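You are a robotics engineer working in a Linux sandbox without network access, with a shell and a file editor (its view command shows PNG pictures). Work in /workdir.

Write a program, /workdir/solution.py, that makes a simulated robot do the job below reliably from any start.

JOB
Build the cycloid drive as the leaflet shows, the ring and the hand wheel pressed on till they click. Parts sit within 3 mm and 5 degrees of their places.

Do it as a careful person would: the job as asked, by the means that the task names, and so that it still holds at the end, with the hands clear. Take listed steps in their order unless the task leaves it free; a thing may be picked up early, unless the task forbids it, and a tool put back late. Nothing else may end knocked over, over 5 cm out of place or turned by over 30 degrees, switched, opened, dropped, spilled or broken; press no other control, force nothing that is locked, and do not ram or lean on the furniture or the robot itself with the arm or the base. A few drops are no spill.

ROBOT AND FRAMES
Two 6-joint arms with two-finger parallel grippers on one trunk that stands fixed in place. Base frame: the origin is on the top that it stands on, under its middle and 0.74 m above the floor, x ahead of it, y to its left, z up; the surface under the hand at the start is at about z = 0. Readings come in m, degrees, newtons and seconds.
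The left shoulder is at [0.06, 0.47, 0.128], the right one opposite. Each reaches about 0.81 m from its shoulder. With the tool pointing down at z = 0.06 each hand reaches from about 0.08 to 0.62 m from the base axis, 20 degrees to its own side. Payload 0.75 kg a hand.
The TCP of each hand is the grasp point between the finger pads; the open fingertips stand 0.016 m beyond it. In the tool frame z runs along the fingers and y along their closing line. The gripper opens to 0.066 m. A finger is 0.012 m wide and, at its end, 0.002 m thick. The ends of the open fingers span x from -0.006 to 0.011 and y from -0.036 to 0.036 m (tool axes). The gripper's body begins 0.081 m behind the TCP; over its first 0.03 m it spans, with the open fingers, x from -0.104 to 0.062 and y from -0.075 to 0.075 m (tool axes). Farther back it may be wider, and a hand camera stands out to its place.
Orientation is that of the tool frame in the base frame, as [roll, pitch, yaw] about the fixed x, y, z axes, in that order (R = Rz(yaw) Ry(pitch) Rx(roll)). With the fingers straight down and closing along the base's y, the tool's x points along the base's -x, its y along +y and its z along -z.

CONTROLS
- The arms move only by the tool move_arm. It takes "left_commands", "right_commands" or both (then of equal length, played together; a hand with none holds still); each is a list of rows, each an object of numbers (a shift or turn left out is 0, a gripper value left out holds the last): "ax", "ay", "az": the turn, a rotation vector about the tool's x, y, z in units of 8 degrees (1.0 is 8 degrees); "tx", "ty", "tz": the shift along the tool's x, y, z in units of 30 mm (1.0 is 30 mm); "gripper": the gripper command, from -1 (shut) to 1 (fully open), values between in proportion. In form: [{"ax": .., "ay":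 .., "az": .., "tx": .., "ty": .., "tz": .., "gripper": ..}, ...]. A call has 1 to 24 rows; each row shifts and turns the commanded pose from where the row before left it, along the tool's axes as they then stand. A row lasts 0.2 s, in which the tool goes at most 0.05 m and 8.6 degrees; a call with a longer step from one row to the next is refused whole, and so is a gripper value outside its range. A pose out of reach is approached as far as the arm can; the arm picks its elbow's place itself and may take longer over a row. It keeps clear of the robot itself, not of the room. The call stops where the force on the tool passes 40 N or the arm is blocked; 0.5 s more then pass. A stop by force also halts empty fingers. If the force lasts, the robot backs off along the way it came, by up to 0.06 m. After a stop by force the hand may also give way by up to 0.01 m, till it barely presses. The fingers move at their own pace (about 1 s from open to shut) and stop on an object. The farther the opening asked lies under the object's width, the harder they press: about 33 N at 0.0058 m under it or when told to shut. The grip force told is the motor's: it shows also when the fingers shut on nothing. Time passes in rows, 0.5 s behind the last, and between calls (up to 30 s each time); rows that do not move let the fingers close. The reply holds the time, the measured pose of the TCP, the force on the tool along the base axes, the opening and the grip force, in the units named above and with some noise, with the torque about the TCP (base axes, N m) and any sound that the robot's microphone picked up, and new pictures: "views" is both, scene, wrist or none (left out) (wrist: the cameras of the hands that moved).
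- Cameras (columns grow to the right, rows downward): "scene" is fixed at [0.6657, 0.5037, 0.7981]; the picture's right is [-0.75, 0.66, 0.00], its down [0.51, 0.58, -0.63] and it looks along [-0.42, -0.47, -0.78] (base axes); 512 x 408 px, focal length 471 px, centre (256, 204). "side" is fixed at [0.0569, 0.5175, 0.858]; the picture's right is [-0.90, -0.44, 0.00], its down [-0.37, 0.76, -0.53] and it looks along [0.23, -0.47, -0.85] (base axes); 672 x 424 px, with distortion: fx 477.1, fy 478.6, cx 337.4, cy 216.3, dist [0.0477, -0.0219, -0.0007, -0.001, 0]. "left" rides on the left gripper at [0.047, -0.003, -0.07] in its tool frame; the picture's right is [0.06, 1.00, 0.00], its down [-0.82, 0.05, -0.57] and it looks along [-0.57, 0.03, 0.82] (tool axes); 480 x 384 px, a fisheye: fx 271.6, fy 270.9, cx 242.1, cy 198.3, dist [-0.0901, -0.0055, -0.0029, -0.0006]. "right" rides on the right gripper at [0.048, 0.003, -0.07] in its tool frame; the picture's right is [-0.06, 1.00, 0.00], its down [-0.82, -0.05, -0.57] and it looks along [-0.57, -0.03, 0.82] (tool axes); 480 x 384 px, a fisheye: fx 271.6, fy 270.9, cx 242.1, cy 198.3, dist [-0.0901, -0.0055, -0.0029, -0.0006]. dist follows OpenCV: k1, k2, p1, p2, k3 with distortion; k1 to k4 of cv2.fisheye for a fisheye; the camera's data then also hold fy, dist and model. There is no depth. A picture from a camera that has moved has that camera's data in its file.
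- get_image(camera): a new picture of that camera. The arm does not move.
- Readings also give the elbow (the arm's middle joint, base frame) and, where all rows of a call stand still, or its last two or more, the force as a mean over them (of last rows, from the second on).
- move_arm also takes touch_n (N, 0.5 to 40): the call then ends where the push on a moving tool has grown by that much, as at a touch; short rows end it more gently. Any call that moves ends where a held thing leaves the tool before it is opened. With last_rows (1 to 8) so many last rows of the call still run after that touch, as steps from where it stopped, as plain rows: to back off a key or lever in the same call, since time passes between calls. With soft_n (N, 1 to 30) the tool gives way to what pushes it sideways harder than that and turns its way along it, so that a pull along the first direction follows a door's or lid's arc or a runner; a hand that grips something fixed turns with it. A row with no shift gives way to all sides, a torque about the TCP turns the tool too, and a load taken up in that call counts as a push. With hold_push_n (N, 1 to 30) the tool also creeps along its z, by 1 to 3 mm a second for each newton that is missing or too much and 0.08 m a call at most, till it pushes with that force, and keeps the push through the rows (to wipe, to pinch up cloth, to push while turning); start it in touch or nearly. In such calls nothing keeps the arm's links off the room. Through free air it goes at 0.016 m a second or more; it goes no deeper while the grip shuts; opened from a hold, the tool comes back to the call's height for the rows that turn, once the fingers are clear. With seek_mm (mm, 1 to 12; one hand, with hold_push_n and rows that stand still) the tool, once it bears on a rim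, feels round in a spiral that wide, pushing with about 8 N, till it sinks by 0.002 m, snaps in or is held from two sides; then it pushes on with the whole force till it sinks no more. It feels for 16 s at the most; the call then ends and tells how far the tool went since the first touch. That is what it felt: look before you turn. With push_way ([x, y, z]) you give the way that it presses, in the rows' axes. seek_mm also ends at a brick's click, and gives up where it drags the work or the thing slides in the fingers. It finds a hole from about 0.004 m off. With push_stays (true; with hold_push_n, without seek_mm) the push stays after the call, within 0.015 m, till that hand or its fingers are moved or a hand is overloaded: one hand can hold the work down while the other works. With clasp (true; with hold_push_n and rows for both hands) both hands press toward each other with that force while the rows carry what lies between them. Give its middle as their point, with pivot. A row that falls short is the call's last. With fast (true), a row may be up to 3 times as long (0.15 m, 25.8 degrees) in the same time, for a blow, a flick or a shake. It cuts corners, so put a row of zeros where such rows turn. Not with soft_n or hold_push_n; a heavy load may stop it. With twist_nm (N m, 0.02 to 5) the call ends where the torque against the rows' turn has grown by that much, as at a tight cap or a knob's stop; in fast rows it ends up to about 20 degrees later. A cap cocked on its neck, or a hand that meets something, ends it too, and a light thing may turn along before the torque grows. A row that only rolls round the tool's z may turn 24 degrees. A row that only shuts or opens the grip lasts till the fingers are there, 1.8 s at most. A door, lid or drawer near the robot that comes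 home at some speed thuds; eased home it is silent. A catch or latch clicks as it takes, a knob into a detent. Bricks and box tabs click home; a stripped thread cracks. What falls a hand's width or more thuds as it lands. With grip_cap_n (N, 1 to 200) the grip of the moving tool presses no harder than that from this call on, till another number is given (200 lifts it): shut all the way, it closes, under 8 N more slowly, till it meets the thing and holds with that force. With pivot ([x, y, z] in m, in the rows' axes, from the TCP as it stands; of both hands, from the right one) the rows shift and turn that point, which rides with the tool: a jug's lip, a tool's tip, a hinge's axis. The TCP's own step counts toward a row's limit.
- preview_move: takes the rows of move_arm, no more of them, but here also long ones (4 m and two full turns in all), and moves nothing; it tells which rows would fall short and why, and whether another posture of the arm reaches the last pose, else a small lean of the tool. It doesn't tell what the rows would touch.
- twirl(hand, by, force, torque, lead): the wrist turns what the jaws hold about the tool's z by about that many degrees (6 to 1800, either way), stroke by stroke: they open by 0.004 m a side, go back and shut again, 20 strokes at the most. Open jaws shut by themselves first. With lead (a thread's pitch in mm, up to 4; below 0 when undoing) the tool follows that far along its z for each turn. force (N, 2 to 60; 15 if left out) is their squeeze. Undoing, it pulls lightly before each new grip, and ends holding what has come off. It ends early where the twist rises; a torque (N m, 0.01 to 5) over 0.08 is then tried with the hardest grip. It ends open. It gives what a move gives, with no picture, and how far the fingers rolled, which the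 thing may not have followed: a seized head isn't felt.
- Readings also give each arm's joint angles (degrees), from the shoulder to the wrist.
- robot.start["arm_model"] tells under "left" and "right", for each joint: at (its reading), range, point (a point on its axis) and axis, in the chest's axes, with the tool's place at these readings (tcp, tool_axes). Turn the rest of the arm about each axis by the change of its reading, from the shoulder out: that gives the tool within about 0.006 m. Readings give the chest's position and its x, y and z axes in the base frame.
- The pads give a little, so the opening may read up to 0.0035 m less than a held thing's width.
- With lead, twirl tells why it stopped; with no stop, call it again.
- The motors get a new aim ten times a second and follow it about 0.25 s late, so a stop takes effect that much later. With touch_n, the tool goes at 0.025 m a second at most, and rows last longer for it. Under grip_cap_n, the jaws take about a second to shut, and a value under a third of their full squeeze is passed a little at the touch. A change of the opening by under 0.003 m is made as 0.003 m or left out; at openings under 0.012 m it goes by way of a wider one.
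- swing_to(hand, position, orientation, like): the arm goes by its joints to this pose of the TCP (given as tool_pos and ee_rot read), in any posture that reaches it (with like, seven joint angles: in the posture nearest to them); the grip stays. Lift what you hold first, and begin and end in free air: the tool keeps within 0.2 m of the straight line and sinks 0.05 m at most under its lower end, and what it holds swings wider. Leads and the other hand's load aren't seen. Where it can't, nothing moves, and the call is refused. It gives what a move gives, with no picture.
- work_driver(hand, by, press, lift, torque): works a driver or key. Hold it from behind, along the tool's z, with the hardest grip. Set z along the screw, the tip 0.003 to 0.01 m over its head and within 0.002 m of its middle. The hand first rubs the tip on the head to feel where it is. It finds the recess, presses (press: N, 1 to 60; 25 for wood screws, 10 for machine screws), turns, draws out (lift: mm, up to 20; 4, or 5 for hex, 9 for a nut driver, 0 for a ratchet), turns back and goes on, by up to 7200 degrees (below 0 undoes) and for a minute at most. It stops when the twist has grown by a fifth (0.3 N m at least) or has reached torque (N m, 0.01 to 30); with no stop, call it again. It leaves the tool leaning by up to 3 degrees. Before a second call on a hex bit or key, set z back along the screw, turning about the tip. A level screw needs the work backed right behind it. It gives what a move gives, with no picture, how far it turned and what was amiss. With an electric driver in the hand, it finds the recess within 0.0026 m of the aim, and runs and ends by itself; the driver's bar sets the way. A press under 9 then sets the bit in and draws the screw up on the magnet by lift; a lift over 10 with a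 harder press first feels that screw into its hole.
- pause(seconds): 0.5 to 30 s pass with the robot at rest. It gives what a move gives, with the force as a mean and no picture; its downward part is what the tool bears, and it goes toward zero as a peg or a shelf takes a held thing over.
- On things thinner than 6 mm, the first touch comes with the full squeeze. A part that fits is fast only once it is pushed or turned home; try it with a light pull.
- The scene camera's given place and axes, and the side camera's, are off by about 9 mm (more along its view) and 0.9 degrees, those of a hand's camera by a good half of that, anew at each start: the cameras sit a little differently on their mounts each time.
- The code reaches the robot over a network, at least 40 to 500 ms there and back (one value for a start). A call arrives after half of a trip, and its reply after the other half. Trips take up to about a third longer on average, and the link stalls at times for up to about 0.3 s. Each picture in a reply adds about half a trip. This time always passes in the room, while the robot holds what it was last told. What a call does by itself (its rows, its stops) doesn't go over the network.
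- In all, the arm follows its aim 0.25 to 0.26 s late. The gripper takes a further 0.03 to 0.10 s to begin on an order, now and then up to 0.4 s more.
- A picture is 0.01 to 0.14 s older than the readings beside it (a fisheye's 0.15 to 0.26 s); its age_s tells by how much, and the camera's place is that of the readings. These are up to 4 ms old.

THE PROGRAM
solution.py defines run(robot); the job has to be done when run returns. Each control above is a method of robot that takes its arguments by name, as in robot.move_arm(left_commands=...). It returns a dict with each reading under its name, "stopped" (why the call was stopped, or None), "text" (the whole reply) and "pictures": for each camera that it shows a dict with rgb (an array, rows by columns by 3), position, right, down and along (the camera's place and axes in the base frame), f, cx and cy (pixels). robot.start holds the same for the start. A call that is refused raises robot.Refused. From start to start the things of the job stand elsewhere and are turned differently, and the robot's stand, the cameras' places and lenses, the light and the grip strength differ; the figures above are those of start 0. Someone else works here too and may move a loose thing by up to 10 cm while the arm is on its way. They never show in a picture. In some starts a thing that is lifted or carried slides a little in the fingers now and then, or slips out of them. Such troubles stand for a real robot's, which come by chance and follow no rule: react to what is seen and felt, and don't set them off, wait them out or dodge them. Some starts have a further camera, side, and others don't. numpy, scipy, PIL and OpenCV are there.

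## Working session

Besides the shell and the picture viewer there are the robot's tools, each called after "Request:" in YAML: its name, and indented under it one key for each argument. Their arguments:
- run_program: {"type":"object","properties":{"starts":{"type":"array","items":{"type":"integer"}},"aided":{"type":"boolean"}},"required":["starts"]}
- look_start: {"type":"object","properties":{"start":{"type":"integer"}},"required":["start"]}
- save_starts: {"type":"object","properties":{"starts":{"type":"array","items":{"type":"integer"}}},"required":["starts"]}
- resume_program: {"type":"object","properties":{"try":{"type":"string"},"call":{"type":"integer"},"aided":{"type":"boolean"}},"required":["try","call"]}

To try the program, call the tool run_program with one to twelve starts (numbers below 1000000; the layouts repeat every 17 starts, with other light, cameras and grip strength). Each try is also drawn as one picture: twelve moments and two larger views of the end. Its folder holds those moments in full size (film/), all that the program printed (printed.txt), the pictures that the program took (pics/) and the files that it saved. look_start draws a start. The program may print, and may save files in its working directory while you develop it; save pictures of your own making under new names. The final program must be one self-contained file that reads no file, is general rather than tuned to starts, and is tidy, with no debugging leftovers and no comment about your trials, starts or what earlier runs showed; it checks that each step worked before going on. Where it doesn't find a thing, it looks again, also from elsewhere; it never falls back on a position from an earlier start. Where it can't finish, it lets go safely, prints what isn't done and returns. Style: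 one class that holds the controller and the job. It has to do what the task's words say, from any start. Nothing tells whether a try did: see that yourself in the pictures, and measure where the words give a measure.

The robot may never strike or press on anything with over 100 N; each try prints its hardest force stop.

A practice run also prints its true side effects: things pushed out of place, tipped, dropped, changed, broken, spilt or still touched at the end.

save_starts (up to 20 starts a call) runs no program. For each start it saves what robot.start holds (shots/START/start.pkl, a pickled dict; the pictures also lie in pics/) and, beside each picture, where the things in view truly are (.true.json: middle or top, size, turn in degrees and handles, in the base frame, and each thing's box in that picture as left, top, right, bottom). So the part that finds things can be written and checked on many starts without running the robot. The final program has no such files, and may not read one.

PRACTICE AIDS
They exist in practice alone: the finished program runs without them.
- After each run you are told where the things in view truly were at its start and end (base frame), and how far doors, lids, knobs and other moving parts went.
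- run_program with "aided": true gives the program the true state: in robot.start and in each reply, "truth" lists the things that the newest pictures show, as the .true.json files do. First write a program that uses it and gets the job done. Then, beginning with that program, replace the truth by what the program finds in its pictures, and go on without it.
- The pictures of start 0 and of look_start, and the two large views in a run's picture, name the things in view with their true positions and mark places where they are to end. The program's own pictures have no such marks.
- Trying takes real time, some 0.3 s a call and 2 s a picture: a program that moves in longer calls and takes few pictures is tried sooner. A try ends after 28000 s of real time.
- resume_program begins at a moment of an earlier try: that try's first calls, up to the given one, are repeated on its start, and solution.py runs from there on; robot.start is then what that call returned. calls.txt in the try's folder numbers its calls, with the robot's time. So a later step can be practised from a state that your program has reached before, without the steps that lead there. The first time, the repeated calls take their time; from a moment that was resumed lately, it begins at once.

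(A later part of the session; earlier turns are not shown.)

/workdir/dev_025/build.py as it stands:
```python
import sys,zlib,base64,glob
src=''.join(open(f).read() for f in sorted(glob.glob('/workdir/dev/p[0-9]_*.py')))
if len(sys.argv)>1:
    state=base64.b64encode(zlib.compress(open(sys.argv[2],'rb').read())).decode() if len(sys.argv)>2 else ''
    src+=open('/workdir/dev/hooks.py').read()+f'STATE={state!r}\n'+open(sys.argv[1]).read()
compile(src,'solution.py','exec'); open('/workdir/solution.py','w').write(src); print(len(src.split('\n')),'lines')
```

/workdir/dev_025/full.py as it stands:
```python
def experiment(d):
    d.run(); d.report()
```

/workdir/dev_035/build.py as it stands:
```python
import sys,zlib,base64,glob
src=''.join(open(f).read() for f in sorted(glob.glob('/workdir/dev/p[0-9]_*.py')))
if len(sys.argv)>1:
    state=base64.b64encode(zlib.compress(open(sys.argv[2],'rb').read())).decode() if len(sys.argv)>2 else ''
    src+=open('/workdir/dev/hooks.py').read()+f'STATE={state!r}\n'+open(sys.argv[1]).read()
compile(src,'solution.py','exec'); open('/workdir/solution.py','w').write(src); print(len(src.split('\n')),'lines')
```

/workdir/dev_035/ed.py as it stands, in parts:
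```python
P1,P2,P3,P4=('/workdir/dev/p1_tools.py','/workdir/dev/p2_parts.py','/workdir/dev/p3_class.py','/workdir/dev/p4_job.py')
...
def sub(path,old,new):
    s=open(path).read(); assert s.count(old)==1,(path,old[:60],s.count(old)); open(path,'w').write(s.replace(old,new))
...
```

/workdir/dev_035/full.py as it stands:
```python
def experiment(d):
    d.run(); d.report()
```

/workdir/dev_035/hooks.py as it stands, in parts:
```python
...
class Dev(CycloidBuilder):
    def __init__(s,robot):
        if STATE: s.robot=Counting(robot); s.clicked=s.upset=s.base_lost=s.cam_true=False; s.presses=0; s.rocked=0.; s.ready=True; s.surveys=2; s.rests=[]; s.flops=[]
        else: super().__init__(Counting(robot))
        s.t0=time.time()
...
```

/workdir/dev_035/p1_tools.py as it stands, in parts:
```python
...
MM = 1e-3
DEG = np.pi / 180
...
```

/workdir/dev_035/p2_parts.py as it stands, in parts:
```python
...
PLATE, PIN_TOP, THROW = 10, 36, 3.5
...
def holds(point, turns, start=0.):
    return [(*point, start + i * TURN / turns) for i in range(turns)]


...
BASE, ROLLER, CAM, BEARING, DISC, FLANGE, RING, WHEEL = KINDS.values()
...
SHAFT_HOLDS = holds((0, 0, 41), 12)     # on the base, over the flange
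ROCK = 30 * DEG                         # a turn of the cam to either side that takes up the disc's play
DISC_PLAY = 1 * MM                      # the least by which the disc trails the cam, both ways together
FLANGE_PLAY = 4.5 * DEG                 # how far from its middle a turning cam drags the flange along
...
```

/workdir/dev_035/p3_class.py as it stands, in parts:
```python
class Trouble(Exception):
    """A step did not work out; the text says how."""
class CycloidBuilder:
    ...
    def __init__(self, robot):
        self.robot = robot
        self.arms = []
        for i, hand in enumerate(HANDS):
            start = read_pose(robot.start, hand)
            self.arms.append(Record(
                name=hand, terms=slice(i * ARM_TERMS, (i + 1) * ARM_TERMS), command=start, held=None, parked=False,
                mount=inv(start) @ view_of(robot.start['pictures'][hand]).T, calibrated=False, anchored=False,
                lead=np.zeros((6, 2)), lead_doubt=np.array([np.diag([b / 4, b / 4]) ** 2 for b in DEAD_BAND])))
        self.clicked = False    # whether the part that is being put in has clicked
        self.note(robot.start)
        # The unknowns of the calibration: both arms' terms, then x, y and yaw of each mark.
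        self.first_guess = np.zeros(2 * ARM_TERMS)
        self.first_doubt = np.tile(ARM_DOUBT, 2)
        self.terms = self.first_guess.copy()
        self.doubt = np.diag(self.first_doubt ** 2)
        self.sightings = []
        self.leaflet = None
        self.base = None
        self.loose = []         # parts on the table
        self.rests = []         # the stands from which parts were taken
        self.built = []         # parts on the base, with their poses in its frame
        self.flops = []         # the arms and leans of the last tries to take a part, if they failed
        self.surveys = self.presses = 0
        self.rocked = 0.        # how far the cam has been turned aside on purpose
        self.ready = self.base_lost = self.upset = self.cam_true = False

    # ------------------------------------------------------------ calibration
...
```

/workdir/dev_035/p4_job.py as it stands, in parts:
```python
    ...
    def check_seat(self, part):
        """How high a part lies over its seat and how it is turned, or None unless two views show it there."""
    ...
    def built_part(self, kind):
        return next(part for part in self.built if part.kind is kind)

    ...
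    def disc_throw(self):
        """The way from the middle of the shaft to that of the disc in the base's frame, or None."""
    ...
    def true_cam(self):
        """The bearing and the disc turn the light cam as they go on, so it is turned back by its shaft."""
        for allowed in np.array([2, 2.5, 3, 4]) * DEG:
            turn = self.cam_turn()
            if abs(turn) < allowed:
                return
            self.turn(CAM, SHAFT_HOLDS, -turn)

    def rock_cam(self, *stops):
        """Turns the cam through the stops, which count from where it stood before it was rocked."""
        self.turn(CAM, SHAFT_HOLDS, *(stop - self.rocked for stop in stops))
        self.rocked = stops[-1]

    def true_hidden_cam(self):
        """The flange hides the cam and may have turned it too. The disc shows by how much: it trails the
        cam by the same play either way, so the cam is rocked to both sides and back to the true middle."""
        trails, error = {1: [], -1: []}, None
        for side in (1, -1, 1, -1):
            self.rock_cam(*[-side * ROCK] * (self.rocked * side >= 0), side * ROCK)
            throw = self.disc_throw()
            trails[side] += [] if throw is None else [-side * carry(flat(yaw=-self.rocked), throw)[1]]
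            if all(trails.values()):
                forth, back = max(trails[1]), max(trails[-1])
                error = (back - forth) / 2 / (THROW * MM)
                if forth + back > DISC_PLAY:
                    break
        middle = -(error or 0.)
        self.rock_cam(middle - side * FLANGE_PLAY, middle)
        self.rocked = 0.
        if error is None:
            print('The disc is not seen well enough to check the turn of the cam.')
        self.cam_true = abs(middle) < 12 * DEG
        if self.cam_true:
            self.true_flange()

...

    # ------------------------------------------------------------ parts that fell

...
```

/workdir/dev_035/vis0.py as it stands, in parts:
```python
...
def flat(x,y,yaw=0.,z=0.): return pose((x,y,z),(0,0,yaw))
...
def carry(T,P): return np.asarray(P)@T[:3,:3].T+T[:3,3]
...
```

```bash
cd /workdir; cat dev/p1_tools.py
```

```text
"""Builds the cycloid drive with two soft arms, guided by the cameras on the hands.

The joint readings are off by degrees, so each arm is first calibrated from pictures of its
own fingers and of the drive's base. Every part is then found by its colour, measured by its
edges on the table and again in the hand, lowered into place and looked at once more.
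Lengths are in metres and angles in radians; only the shapes are drawn in millimetres.
"""
from itertools import product
from types import SimpleNamespace as Record

import cv2
import numpy as np
from scipy.spatial import ConvexHull
from scipy.spatial.transform import Rotation

MM = 1e-3
DEG = np.pi / 180
TURN = 2 * np.pi
HANDS = ('left', 'right')


# ---------------------------------------------------------------- poses

def pose(shift=(0, 0, 0), turn=(0, 0, 0)):
    T = np.eye(4)
    T[:3, :3] = cv2.Rodrigues(np.array(turn, float))[0]
    T[:3, 3] = shift
    return T


def flat(x=0., y=0., yaw=0., z=0.):
    return pose((x, y, z), (0, 0, yaw))


def raised(T, height):
    return pose((0, 0, height)) @ T


def inv(T):
    back = np.eye(4)
    back[:3, :3] = T[:3, :3].T
    back[:3, 3] = -T[:3, :3].T @ T[:3, 3]
    return back


def twist(x):
    return pose(x[:3], x[3:6])


def untwist(T):
    return np.r_[T[:3, 3], Rotation.from_matrix(T[:3, :3]).as_rotvec()]


def carry(T, points):
    return np.asarray(points) @ T[:3, :3].T + T[:3, 3]


def yaw_of(T):
    return np.arctan2(T[1, 0], T[0, 0])


def tilt_of(T):
    return np.arccos(min(T[2, 2], 1.))


def wrap(angle, period=TURN):
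    return (angle + period / 2) % period - period / 2


def turned_like(T, other, period):
    """Of the poses in which a thing looks as it does at T, the one turned most like the other."""
    turn = yaw_of(other) - yaw_of(T)
    return T @ flat(yaw=turn - wrap(turn, period) if period else turn)


def apart(A, B):
    return np.linalg.norm(A[:2, 3] - B[:2, 3])


def spread(level, height, tilt, yaw):
    """Covariance of a pose from its standard deviations in millimetres and degrees."""
    return np.diag(np.square([level * MM, level * MM, height * MM, tilt * DEG, tilt * DEG, yaw * DEG]))


# ---------------------------------------------------------------- arms

SHOULDER = {'left': np.array([0.06, 0.47, 0.128]), 'right': np.array([0.06, -0.47, 0.128])}
UPPER_ARM, FOREARM, HAND = np.array([0.05955, 0, 0.3]), 0.3, 0.19975
JOINT_LOW = np.array([-150, -70, 30, -80, 12, -166]) * DEG
JOINT_HIGH = np.array([150, 66, 170, 80, 120, 166]) * DEG
REACH = 0.592                       # longest distance from shoulder to wrist that is used
DEAD_BAND = np.array([0.2, 1.0, 0.4, 0.13, 0.2, 0.2]) * DEG
STIFFNESS = np.array([43, 265, 227, 10.4, 37, 10.4])   # of the motors, in N m per radian
LAG = np.array([0.13, 0.08, 0.08, 0.17, 0.18, 0.17]) - 0.08     # seconds by which joints trail the quickest
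DOWN = pose(turn=(0, np.pi, 0))
FULL_GAP = 0.066
TIP = np.array([0.0043, 0, 0.016])  # middle of the fingertips in the tool frame


def about_z(a):
    c, s = np.cos(a), np.sin(a)
    return np.array([[c, -s, 0], [s, c, 0], [0, 0, 1]])


def about_y(a):
    c, s = np.cos(a), np.sin(a)
    return np.array([[c, 0, s], [0, 1, 0], [-s, 0, c]])


def chain(hand, q):
    """Pose of the tool, and for each joint its axis and a point on it."""
    waist = about_z(q[0])
    upper = waist @ about_y(q[1])
    fore = upper @ about_y(q[2])
    rolled = fore @ about_z(q[3])
    bent = rolled @ about_y(q[4])
    shoulder = SHOULDER[hand]
    elbow = shoulder + upper @ UPPER_ARM
    wrist = elbow + fore[:, 2] * FOREARM
    T = np.eye(4)
    T[:3, :3] = bent @ about_z(q[5])
    T[:3, 3] = wrist + bent[:, 2] * HAND
    axes = np.array([waist[:, 2], waist[:, 1], waist[:, 1], fore[:, 2], rolled[:, 1], bent[:, 2]])
    return T, axes, np.array([shoulder, shoulder, elbow, wrist, wrist, wrist])


def wrist_of(hand, T):
    return T[:3, 3] - T[:3, 2] * HAND - SHOULDER[hand]


def joints_for(hand, T):
    wrist, upper = wrist_of(hand, T), np.linalg.norm(UPPER_ARM)
    crook = np.arctan2(UPPER_ARM[0], UPPER_ARM[2])
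    bend = np.arccos(np.clip((wrist @ wrist - upper ** 2 - FOREARM ** 2) / (2 * upper * FOREARM), -1, 1))
    waist = np.arctan2(wrist[1], wrist[0])
    lean = (np.arctan2(np.hypot(wrist[0], wrist[1]), wrist[2]) - crook
            - np.arctan2(FOREARM * np.sin(bend), upper + FOREARM * np.cos(bend)))
    M = (about_z(waist) @ about_y(lean + bend + crook)).T @ T[:3, :3]
    return np.array([waist, lean, bend + crook, np.arctan2(M[1, 2], M[0, 2]),
                     np.arccos(np.clip(M[2, 2], -1, 1)), np.arctan2(M[2, 1], -M[2, 0])])


def joint_effects(hand, q, point):
    """Shift of a point and turn of the tool per unit of each joint, as a 6 x 6 matrix."""
    _, axes, pivots = chain(hand, q)
    return np.vstack([np.cross(axes, point - pivots).T, axes.T])


def misreading(hand, q):
    """Maps an arm's 12 error terms (6 offsets, 6 for sag under its weight) to joint errors."""
    T, axes, pivots = chain(hand, q)
    levers = ((1, pivots[3] - pivots[1]), (2, pivots[3] - pivots[2]), (3, 0.1 * T[:3, 2]),
              (4, 0.1 * T[:3, 2]), (3, 0.1 * T[:3, 0]), (4, 0.1 * T[:3, 0]))
    sag = np.zeros((6, 6))
    for i, (joint, lever) in enumerate(levers):
        sag[joint, i] = axes[joint, 1] * lever[0] - axes[joint, 0] * lever[1]
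    return np.hstack([np.eye(6), sag])


def friction(hand, q):
    """For each joint, the middle and half width of the range of command offsets that leave it at rest."""
    out = np.hypot(*(chain(hand, q)[2][3] - SHOULDER[hand])[:2])
    return np.c_[np.array([0, -2.85, -1.1, 0, 0, 0]) * out * DEG, DEAD_BAND + np.eye(6)[1] * 2 * (out - 0.35) * DEG]


def read_pose(reply, hand):
    turn = Rotation.from_euler('xyz', reply[hand + '_ee_rot'], degrees=True)
    return pose(reply[hand + '_tool_pos'], turn.as_rotvec())


def row_between(A, B):
    step = untwist(inv(A) @ B) / np.repeat([30 * MM, 8 * DEG], 3)
    return dict(zip(('tx', 'ty', 'tz', 'ax', 'ay', 'az'), map(float, step)))


# ---------------------------------------------------------------- cameras

def view_of(picture):
    T = pose(picture['position'])
    T[:3, :3] = Rotation.from_matrix(np.array([picture['right'], picture['down'], picture['along']]).T).as_matrix()
    return Record(rgb=picture['rgb'].astype(np.float32), T=T, hand=None, colours=None,
                  f=np.array([picture['f'], picture.get('fy', picture['f'])]),
                  c=np.array([picture['cx'], picture['cy']]),
                  dist=np.array(picture.get('dist', np.zeros(5))), fisheye=picture.get('model') == 'fisheye')


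def project(view, P):
    """Pixels of points given in the camera's frame."""
    k = view.dist
    if view.fisheye:
        r = np.maximum(np.hypot(P[..., 0], P[..., 1]), 1e-9)
        angle = np.minimum(np.arctan2(r, P[..., 2]), 1.3)
        s = angle * angle
        xy = P[..., :2] * (angle * (1 + s * (k[0] + s * (k[1] + s * (k[2] + s * k[3])))) / r)[..., None]
    else:
        xy = P[..., :2] / np.maximum(P[..., 2:], 1e-3)
        x, y = xy[..., 0], xy[..., 1]
        s = np.minimum(x * x + y * y, 1.)
        gain = 1 + s * (k[0] + s * (k[1] + s * k[4]))
        xy = np.stack([x * gain + 2 * k[2] * x * y + k[3] * (s + 2 * x * x),
                       y * gain + k[2] * (s + 2 * y * y) + 2 * k[3] * x * y], -1)
    return xy * view.f + view.c


def in_picture(view, uv):
    inside = (uv > 3).all(-1) & (uv < np.array(view.rgb.shape[1::-1]) - 4).all(-1)
    return inside & (np.linalg.norm(uv - view.c, axis=-1) < 0.9 * view.f[0]) if view.fisheye else inside


def sample(image, uv, how=cv2.INTER_LINEAR):
    uv = np.asarray(uv, np.float32)
    return cv2.remap(image, uv[..., 0], uv[..., 1], how, borderMode=cv2.BORDER_REPLICATE)


def behind(planes, points, eye):
    """Which points a convex solid, given by its planes, hides from the eye."""
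    at_point = points @ planes[:, :3].T + planes[:, 3]
    change = planes[:, :3] @ eye + planes[:, 3] - at_point
    crossing = -at_point / np.where(abs(change) < 1e-12, 1e-12, change)
    enters = np.where(change < 0, crossing, 0).max(-1).clip(0)
    leaves = np.where(change >= 0, crossing, 1).min(-1).clip(None, 1)
    return enters < leaves


# ---------------------------------------------------------------- shapes

# Weights of red, green and blue that make a thing brighter than what lies round it.
LIGHT, DARK, WHITE = (.33, .34, .33), (-.33, -.34, -.33), (.5, -.2, .6)
RED, YELLOW, BLUE, GREEN = (.6, -1, .4), (.5, .2, -.7), (-.6, -.1, .7), (-.45, .9, -.45)
RED_ON_BLUE = (1, -.7, -.3)


def circle(radius, x=0., y=0.):
    angles = np.linspace(0, TURN, int(np.clip(radius * 4, 16, 120)), endpoint=False)
    return np.c_[x + radius * np.cos(angles), y + radius * np.sin(angles)]


def round_of(count, radius, start=0.):
    return [(radius * np.cos(a), radius * np.sin(a)) for a in start + np.arange(count) * TURN / count]


def polygon(corners, step=3.):
    corners = np.array(corners, float)
    return np.vstack([np.linspace(a, b, max(1, int(np.linalg.norm(b - a) / step)), endpoint=False)
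                      for a, b in zip(corners, np.roll(corners, -1, 0))])


def cycloid(pins, radius, roller, throw):
    t = np.linspace(0, TURN, 150, endpoint=False)
    lean = np.arctan2(np.sin((1 - pins) * t), radius / (throw * pins) - np.cos((1 - pins) * t))
    rim = radius * np.exp(1j * t) - roller * np.exp(1j * (t + lean)) - throw * np.exp(1j * pins * t)
    return np.c_[rim.real, rim.imag]


def knob(lobes, radius, depth):
    t = np.linspace(0, TURN, 12 * lobes, endpoint=False)
    return (radius - depth * np.cos(lobes * t))[:, None] * np.c_[np.cos(t), np.sin(t)]


def spoke(angle, length, root, tip):
    """An arm that tapers from the half width root, 12 mm out, to a round end of radius tip."""
    side = np.linspace(12 - 1j * root, length - 1j * tip, 10, endpoint=False)
    rim = np.r_[side, length + tip * np.exp(1j * np.linspace(-np.pi / 2, np.pi / 2, 11)), side[::-1].conj()]
    rim = rim * np.exp(1j * angle)
    return np.c_[rim.real, rim.imag]


def prism(loops, foot, top, hue=None, edges='tcbv'):
    """A solid along z from an outline and its holes. Of its edges those named are looked for: the
    silhouette at t the top, b the foot and v the sides; the top's near rim, c by shade or s by hue;
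    with o, only where no other solid of the shape lies behind them."""
    loops = [loops[0]] + [loop[::-1] for loop in loops[1:]]
    corner = loops[0].min(0) - 1
    plan = np.zeros(np.ceil((loops[0].max(0) + 1 - corner) * 5).astype(int)[::-1] + 1, np.uint8)
    cv2.fillPoly(plan, [np.round((loop - corner) * 80).astype(np.int32) for loop in loops], 1, shift=4)
    along = np.vstack([np.roll(loop, -1, 0) - np.roll(loop, 1, 0) for loop in loops])
    along /= np.linalg.norm(along, axis=1)[:, None]
    zero = np.zeros(len(along))
    return Record(points=np.c_[np.vstack(loops) * MM, zero], along=np.c_[along, zero],
                  out=np.c_[along[:, 1], -along[:, 0], zero], rim=len(loops[0]), foot=foot * MM, top=top * MM,
                  plan=plan, corner=corner * MM, hue=hue, edges=edges if hue else '')


def covers(solid, xy):
    ij = np.round((xy - solid.corner) * 5000).astype(int)
    rows, columns = solid.plan.shape
    return solid.plan[ij[..., 1].clip(0, rows - 1), ij[..., 0].clip(0, columns - 1)] > 0


def inside(shape, points):
    """Which points lie in the shape or under it."""
    return np.any([covers(solid, points[:, :2]) & (points[:, 2] < solid.top) for solid in shape], 0)


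def hidden(shape, points, eye):
    """Which points the shape hides from the eye."""
    hit = np.zeros(len(points), bool)
    way = (eye - points) / np.linalg.norm(eye - points, axis=1)[:, None]
    climb = np.copysign(abs(way[:, 2:]).clip(1e-6), way[:, 2:])
    for solid in shape:
        enters, leaves = np.sort(([solid.foot, solid.top] - points[:, 2:]) / climb).clip(0.35 * MM).T
        steps = np.linspace(enters, np.minimum(leaves, enters + 0.05), 12)
        hit |= covers(solid, points[:, :2] + steps[..., None] * way[:, :2]).any(0) & (enters < leaves)
    return hit


def edges_of(shape, eye):
    """The shape's edges as the eye sees them: rows of point, direction, outward way and hue."""
    rows, up = [], np.array([0, 0, 1.])
    for solid in shape:
        facing = ((eye - solid.points) * solid.out).sum(1)
        near, over, under = facing > 0, eye[2] > solid.top, eye[2] < solid.foot
        endwise = up * (not over)
        own = [np.zeros((0, 12))]
        for edge, chosen, z, out, hue in (('t', near != over, solid.top, solid.out + endwise, solid.hue),
                                          ('c', near & over, solid.top, solid.out, LIGHT),
                                          ('s', near & over, solid.top, solid.out, solid.hue),
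                                          ('b', near != under, solid.foot, solid.out - endwise, solid.hue)):
            if edge in solid.edges:
                own.append(np.c_[solid.points + z * up, solid.along, out, np.tile(hue, (len(near), 1))][chosen])
        if 'v' in solid.edges:
            here, then = facing[:solid.rim], np.roll(facing[:solid.rim], -1)
            for i in np.nonzero(here * then < 0)[0]:
                share = here[i] / (here[i] - then[i])
                point = (1 - share) * solid.points[i] + share * solid.points[(i + 1) % solid.rim]
                own += [np.r_[point + z * up, up, solid.out[i], solid.hue][None]
                        for z in np.arange(solid.foot + 1.5 * MM, solid.top - MM, 1.5 * MM)]
        own = np.vstack(own)
        if 'o' in solid.edges:
            beside = own[:, :3] + 0.3 * MM * own[:, 6:9]
            backed = hidden([other for other in shape if other is not solid], beside, 2 * beside - eye)
            own = own[~backed | (((eye - own[:, :3]) * own[:, 6:9]).sum(1) > 5 * MM)]
        rows.append(own)
    rows = np.vstack(rows)
    return rows[~hidden(shape, rows[:, :3] + 0.4 * MM * rows[:, 6:9], eye)]


def finger_edges(gap):
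    """The outline of both fingers in the tool frame, in rows like those of edges_of."""
    lines = (((-0.12, 0, 16), (-16.7, 4.54, -30), (-1, -1, 0), np.linspace(0.04, 1, 24)),
             ((9.73, 1.74, 16), (16.5, 16.45, -18), (1, 1, 1), np.linspace(0.04, 1, 24)),
             ((9.73, 0, 16), (-0.12, 0, 16), (0, -1, 1), np.linspace(0.15, 0.85, 6)))
    rows = []
    for side, (start, end, out, shares) in product((-1, 1), lines):
        mirror, way = np.array([1, side, 1]), np.subtract(end, start)
        rows += [np.r_[((start + share * way) * MM + [0, gap / 2 - 0.09 * MM, 0]) * mirror,
                       way / np.linalg.norm(way) * mirror, out * mirror, DARK] for share in shares]
    return np.array(rows)


# One finger as two convex solids, with y counted outward from the face of its tip.
FINGER = [np.array(corners) * MM for corners in (
    [(-0.6, -0.3, 16.4), (10.2, -0.3, 16.4), (-0.6, 2.3, 16.4), (10.2, 2.3, 16.4), (17.5, 3, -18), (17.5, 17.5, -18),
     (-13, 17.5, -18), (-31, 7.5, -66), (-31, 34, -66), (17.5, 7.5, -66), (17.5, 34, -66)],
    [(x, y, z) for x in (-10, 18) for y, z in ((12, -18), (17.5, -18), (60, -52), (60, -81), (12, -81))])]
FINGER_PLANES = [np.unique(ConvexHull(corners).equations.round(7), axis=0) for corners in FINGER]


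def behind_fingers(points, eye, gap):
    """Which points, given like the eye in the tool frame, the fingers hide."""
    hit = np.zeros(points.shape[:-1], bool)
    for side, planes in product((-1, 1), FINGER_PLANES):
        mirror, shift = np.array([1, side, 1]), np.array([0, gap / 2, 0])
        hit |= behind(planes, points * mirror - shift, eye * mirror - shift)
    return hit


# ---------------------------------------------------------------- fitting a shape to a picture

def find_edges(view, edges, T, span):
    """For each edge point: where the picture has it, the direction across it and its contrast."""
    P, along, out, hue = np.hsplit(edges, 4)
    uv = project(view, carry(T, P))
    along = project(view, carry(T, P + 1e-4 * along)) - uv
    along /= np.linalg.norm(along, axis=1)[:, None] + 1e-12
    across = np.c_[along[:, 1], -along[:, 0]]
    across *= np.sign(((project(view, carry(T, P + 1e-4 * out)) - uv) * across).sum(1))[:, None]
    per_pixel = 2 if span < 6 else 1
    offsets = np.arange(-span - 2, span + 2.01, 1 / per_pixel)
    line = uv[:, None] + offsets[:, None] * across[:, None]
    profile = sum(sample(view.rgb, line + k * along[:, None], cv2.INTER_CUBIC) for k in (-1, 0, 1)) / 3
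    profile = (profile * hue[:, None]).sum(2)
    slope = (profile[:, :-2 * per_pixel] - profile[:, 2 * per_pixel:]) / 2
    slope = np.maximum(slope, -0.5 * slope)     # shade can reverse an edge's contrast
    before, middle, after = slope[:, :-2], slope[:, 1:-1], slope[:, 2:]
    offsets = offsets[per_pixel + 1:-per_pixel - 1]
    peaks = np.where((middle >= before) & (middle > after), middle, 0)
    best = np.arange(len(P)), (peaks * np.exp(-0.5 * (offsets / span) ** 2)).argmax(1)
    fraction = 0.5 * (before - after)[best] / np.minimum((before - 2 * middle + after)[best], -1e-6)
    return uv + across * (offsets[best[1]] + fraction.clip(-1, 1) / per_pixel)[:, None], across, peaks[best]


def fit_pose(view, outline, guess, covariance, spans):
    """Fits a thing's pose in the camera's frame to the edges that outline(pose) gives.

    Besides the pose it returns the share of edges found and what the picture alone says:
    a twist x of that pose costs |root @ x + rest|^2. A seventh unknown takes up blur's bias."""
    prior = np.zeros((7, 7))
    prior[:6, :6], prior[6, 6] = np.linalg.inv(covariance), 1 / 0.25 ** 2
    T, bias = guess, 0.
    for span in spans:
        edges = outline(T)
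        if len(edges) < 14:
            return None
        found, across, contrast = find_edges(view, edges, T, span)
        scale = max(0.45, span / 5)
        for _ in range(4):
            P = carry(T, edges[:, :3])
            uv = project(view, P)
            miss = ((uv - found) * across).sum(1) + bias
            pull = np.stack([((project(view, P + 1e-5 * axis) - uv) * across).sum(1) / 1e-5 for axis in T[:3, :3].T], 1)
            J = np.c_[pull, np.cross(edges[:, :3], pull), np.ones(len(P))]
            weight = (contrast > 3) * contrast / (contrast + 6) / (1 + (miss / scale) ** 2) / (1.3 * scale) ** 2
            H, g = J.T @ (weight[:, None] * J), J.T @ (weight * miss)
            step = -np.linalg.solve(H + prior, g + prior @ np.r_[untwist(inv(guess) @ T), bias])
            T, bias = T @ twist(step), bias + step[6]
    g = g + H @ step
    share = H[:6, 6] / (H[6, 6] + prior[6, 6])
    values, vectors = np.linalg.eigh(H[:6, :6] - np.outer(share, H[6, :6]))
    values = np.sqrt(values.clip(1e-3))
    good = (contrast > 3) & (abs(miss) < 1)
    return Record(T=T, edges=edges, good=good, share=good.mean(), root=values[:, None] * vectors.T,
                  rest=vectors.T @ (g[:6] - share * (g[6] + prior[6, 6] * bias)) / values)


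def edge_scores(view, edges, T, shifts, blur):
    """How well the edges suit the picture under each of the shifts, given in the thing's frame."""
    _, across, _ = find_edges(view, edges, T, 1)
    image = cv2.GaussianBlur(view.rgb, (0, 0), blur)
    uv = project(view, carry(T, edges[:, :3] + shifts[:, None]))
    step = sample(image, uv - 1.5 * blur * across) - sample(image, uv + 1.5 * blur * across)
    return np.tanh((step * edges[:, 9:]).sum(2) / 25).mean(1)


def lattice(*axes):
    return np.stack(np.meshgrid(*axes, indexing='ij'), -1).reshape(-1, len(axes))
```

```bash
cd /workdir; cat > /tmp/mc.py <<'E'
import numpy as np
r=np.random.default_rng(0)
def sim(thr,k,sig=1.15):
    out=[];n=0
    for _ in range(40000):
        e=r.normal(0,2) if r.random()<0.85 else r.normal(0,8)
        for i in range(6):
            m=e+r.normal(0,sig)*(1 if r.random()<0.9 else 2); n+=1
            if abs(m)<thr: e+=-k*m+r.normal(0,0.4); break
            e+=-m+r.normal(0,0.4)
        out.append(e)
    out=np.array(out); return '%.2f p2.5 %.3f p3.5 %.4f n %.2f'%(out.std(),(abs(out)>2.5).mean(),(abs(out)>3.5).mean(),n/40000)
for thr,k in((12,1),(12,.85),(3,1),(3,.7),(3,.6),(2.5,.6),(2,.6),(2,.5),(1.5,.6)): print(thr,k,sim(thr,k))
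E
python3 /tmp/mc.py
```

```text
12 1 1.36 p2.5 0.062 p3.5 0.0167 n 1.02
12 0.85 1.28 p2.5 0.050 p3.5 0.0120 n 1.02
3 1 1.21 p2.5 0.039 p3.5 0.0057 n 1.34
3 0.7 1.12 p2.5 0.027 p3.5 0.0034 n 1.34
3 0.6 1.15 p2.5 0.032 p3.5 0.0043 n 1.34
2.5 0.6 1.12 p2.5 0.027 p3.5 0.0031 n 1.46
2 0.6 1.10 p2.5 0.025 p3.5 0.0028 n 1.67
2 0.5 1.12 p2.5 0.027 p3.5 0.0032 n 1.67
1.5 0.6 1.09 p2.5 0.023 p3.5 0.0032 n 2.02
```

```bash
cd /workdir; cat dev/ed.py; cat > /tmp/e.py <<'E'
exec(open('/workdir/dev/ed.py').read())
s=open(P4).read()
a=s.index('    def true_hidden_cam(self):'); b=s.index('    # ------------------------------------------------------------ parts that fell')
new='''    def hidden_cam_turn(self):
        """By how much the cam was turned from its place under the flange. The disc shows it: it trails the
        cam by the same play either way, so the cam is rocked to both sides. It is left at one of them."""
        trails = {1: [], -1: []}
        for side in (1, -1, 1, -1):
            self.rock_cam(*[-side * ROCK] * (self.rocked * side >= 0), side * ROCK)
            throw = self.disc_throw()
            trails[side] += [] if throw is None else [-side * carry(flat(yaw=-self.rocked), throw)[1]]
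            if all(trails.values()) and max(trails[1]) + max(trails[-1]) > DISC_PLAY:
                break
        if not all(trails.values()):
            print('The disc is not seen well enough to check the turn of the cam.')
            return 0.
        return (max(trails[-1]) - max(trails[1])) / 2 / (THROW * MM)

    def true_hidden_cam(self):
        """The flange and the ring may have turned the cam too, so it is set right before the wheel goes on."""
        for _ in range(3):
            turn = self.hidden_cam_turn()
            slight = abs(turn) < 3 * DEG
            middle = -turn * (0.7 if slight else 1)     # a slight turn is partly the measurement's own error
            self.rock_cam(middle - np.sign(self.rocked) * FLANGE_PLAY, middle)
            self.rocked = 0.
            if slight:
                break
        self.true_flange()
        self.cam_true = True

    def flange_turn(self):
        seen = self.check_seat(self.built_part(FLANGE))
        return seen.turn if seen else 0.

    def true_flange(self):
        """Drags the flange to the middle of its play with a small turn of the cam, there and back."""
        turn = self.flange_turn()
        for _ in range(2):
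            if abs(turn) > 2.5 * DEG:
                self.turn(CAM, SHAFT_HOLDS, np.sign(turn) * FLANGE_PLAY + turn, 0)
                turn = self.flange_turn()
        self.flange_left_at = turn

    def best_wheel_turn(self, seen):
        """The wheel may go on a little turned against the cam; then the two have to share that error.
        The flange, which is dragged along, shows how far the cam has turned since it was set."""
        misfit = (seen.turn if seen else 0) - (self.flange_turn() - self.flange_left_at)
        return np.clip(0.6 * misfit, -3 * DEG, 3 * DEG)

    def true_wheel(self, wheel, seen, wish):
        """Turns the wheel, and the cam with it, till it stands as wished."""
        for _ in range(3):
            if seen is None or (abs(seen.turn - wish) < 1.5 * DEG and abs(seen.turn) < 3.8 * DEG):
                return
            self.turn(WHEEL, holds((0, 0, 47), 8, seen.turn), wish - seen.turn)
            seen = self.check_seat(wheel)

    def finish(self, part):
        """Checks that the part sits at its seat, and does what else it needs there."""
        kind = part.kind
        seen = self.check_seat(part)
        wish = self.best_wheel_turn(seen) if kind is WHEEL else None
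        if kind in (RING, WHEEL) and not self.clicked and (seen or kind is WHEEL):
            (self.press_ring if kind is RING else self.press_wheel)()
            seen = self.check_seat(part)
            if not self.clicked and seen and (kind is WHEEL or seen.height > 1.3 * MM):
                raise Trouble(f'the {kind.name} has not clicked')
        if not seen and not (kind is WHEEL and self.clicked):
            self.built.pop()
            raise Trouble(f'the {kind.name} is not at its seat')
        if kind in (BEARING, DISC):
            self.true_cam()
        if kind is WHEEL:
            self.true_wheel(part, seen, wish)
        part.checked = True

'''
open(P4,'w').write(s[:a]+new+s[b:])
sub(P3,"""        self.rocked = 0.        # how far the cam has been turned aside on purpose
""","""        self.rocked = 0.        # how far the cam has been turned aside on purpose
        self.flange_left_at = 0.
""")
sub(H,"s.rocked=0.;","s.rocked=s.flange_left_at=0.;")
E
python3 /tmp/e.py; python3 dev/build.py dev/full.py
```

```text
P1,P2,P3,P4=('/workdir/dev/p1_tools.py','/workdir/dev/p2_parts.py','/workdir/dev/p3_class.py','/workdir/dev/p4_job.py')
H='/workdir/dev/hooks.py'
def sub(path,old,new):
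    s=open(path).read(); assert s.count(old)==1,(path,old[:60],s.count(old)); open(path,'w').write(s.replace(old,new))
def between(path,a,b,new):
    s=open(path).read(); assert s.count(a)==1,(a,s.count(a)); i=s.index(a); j=s.index(b,i) if b else len(s); open(path,'w').write(s[:i]+new+s[j:])
2152 lines
```

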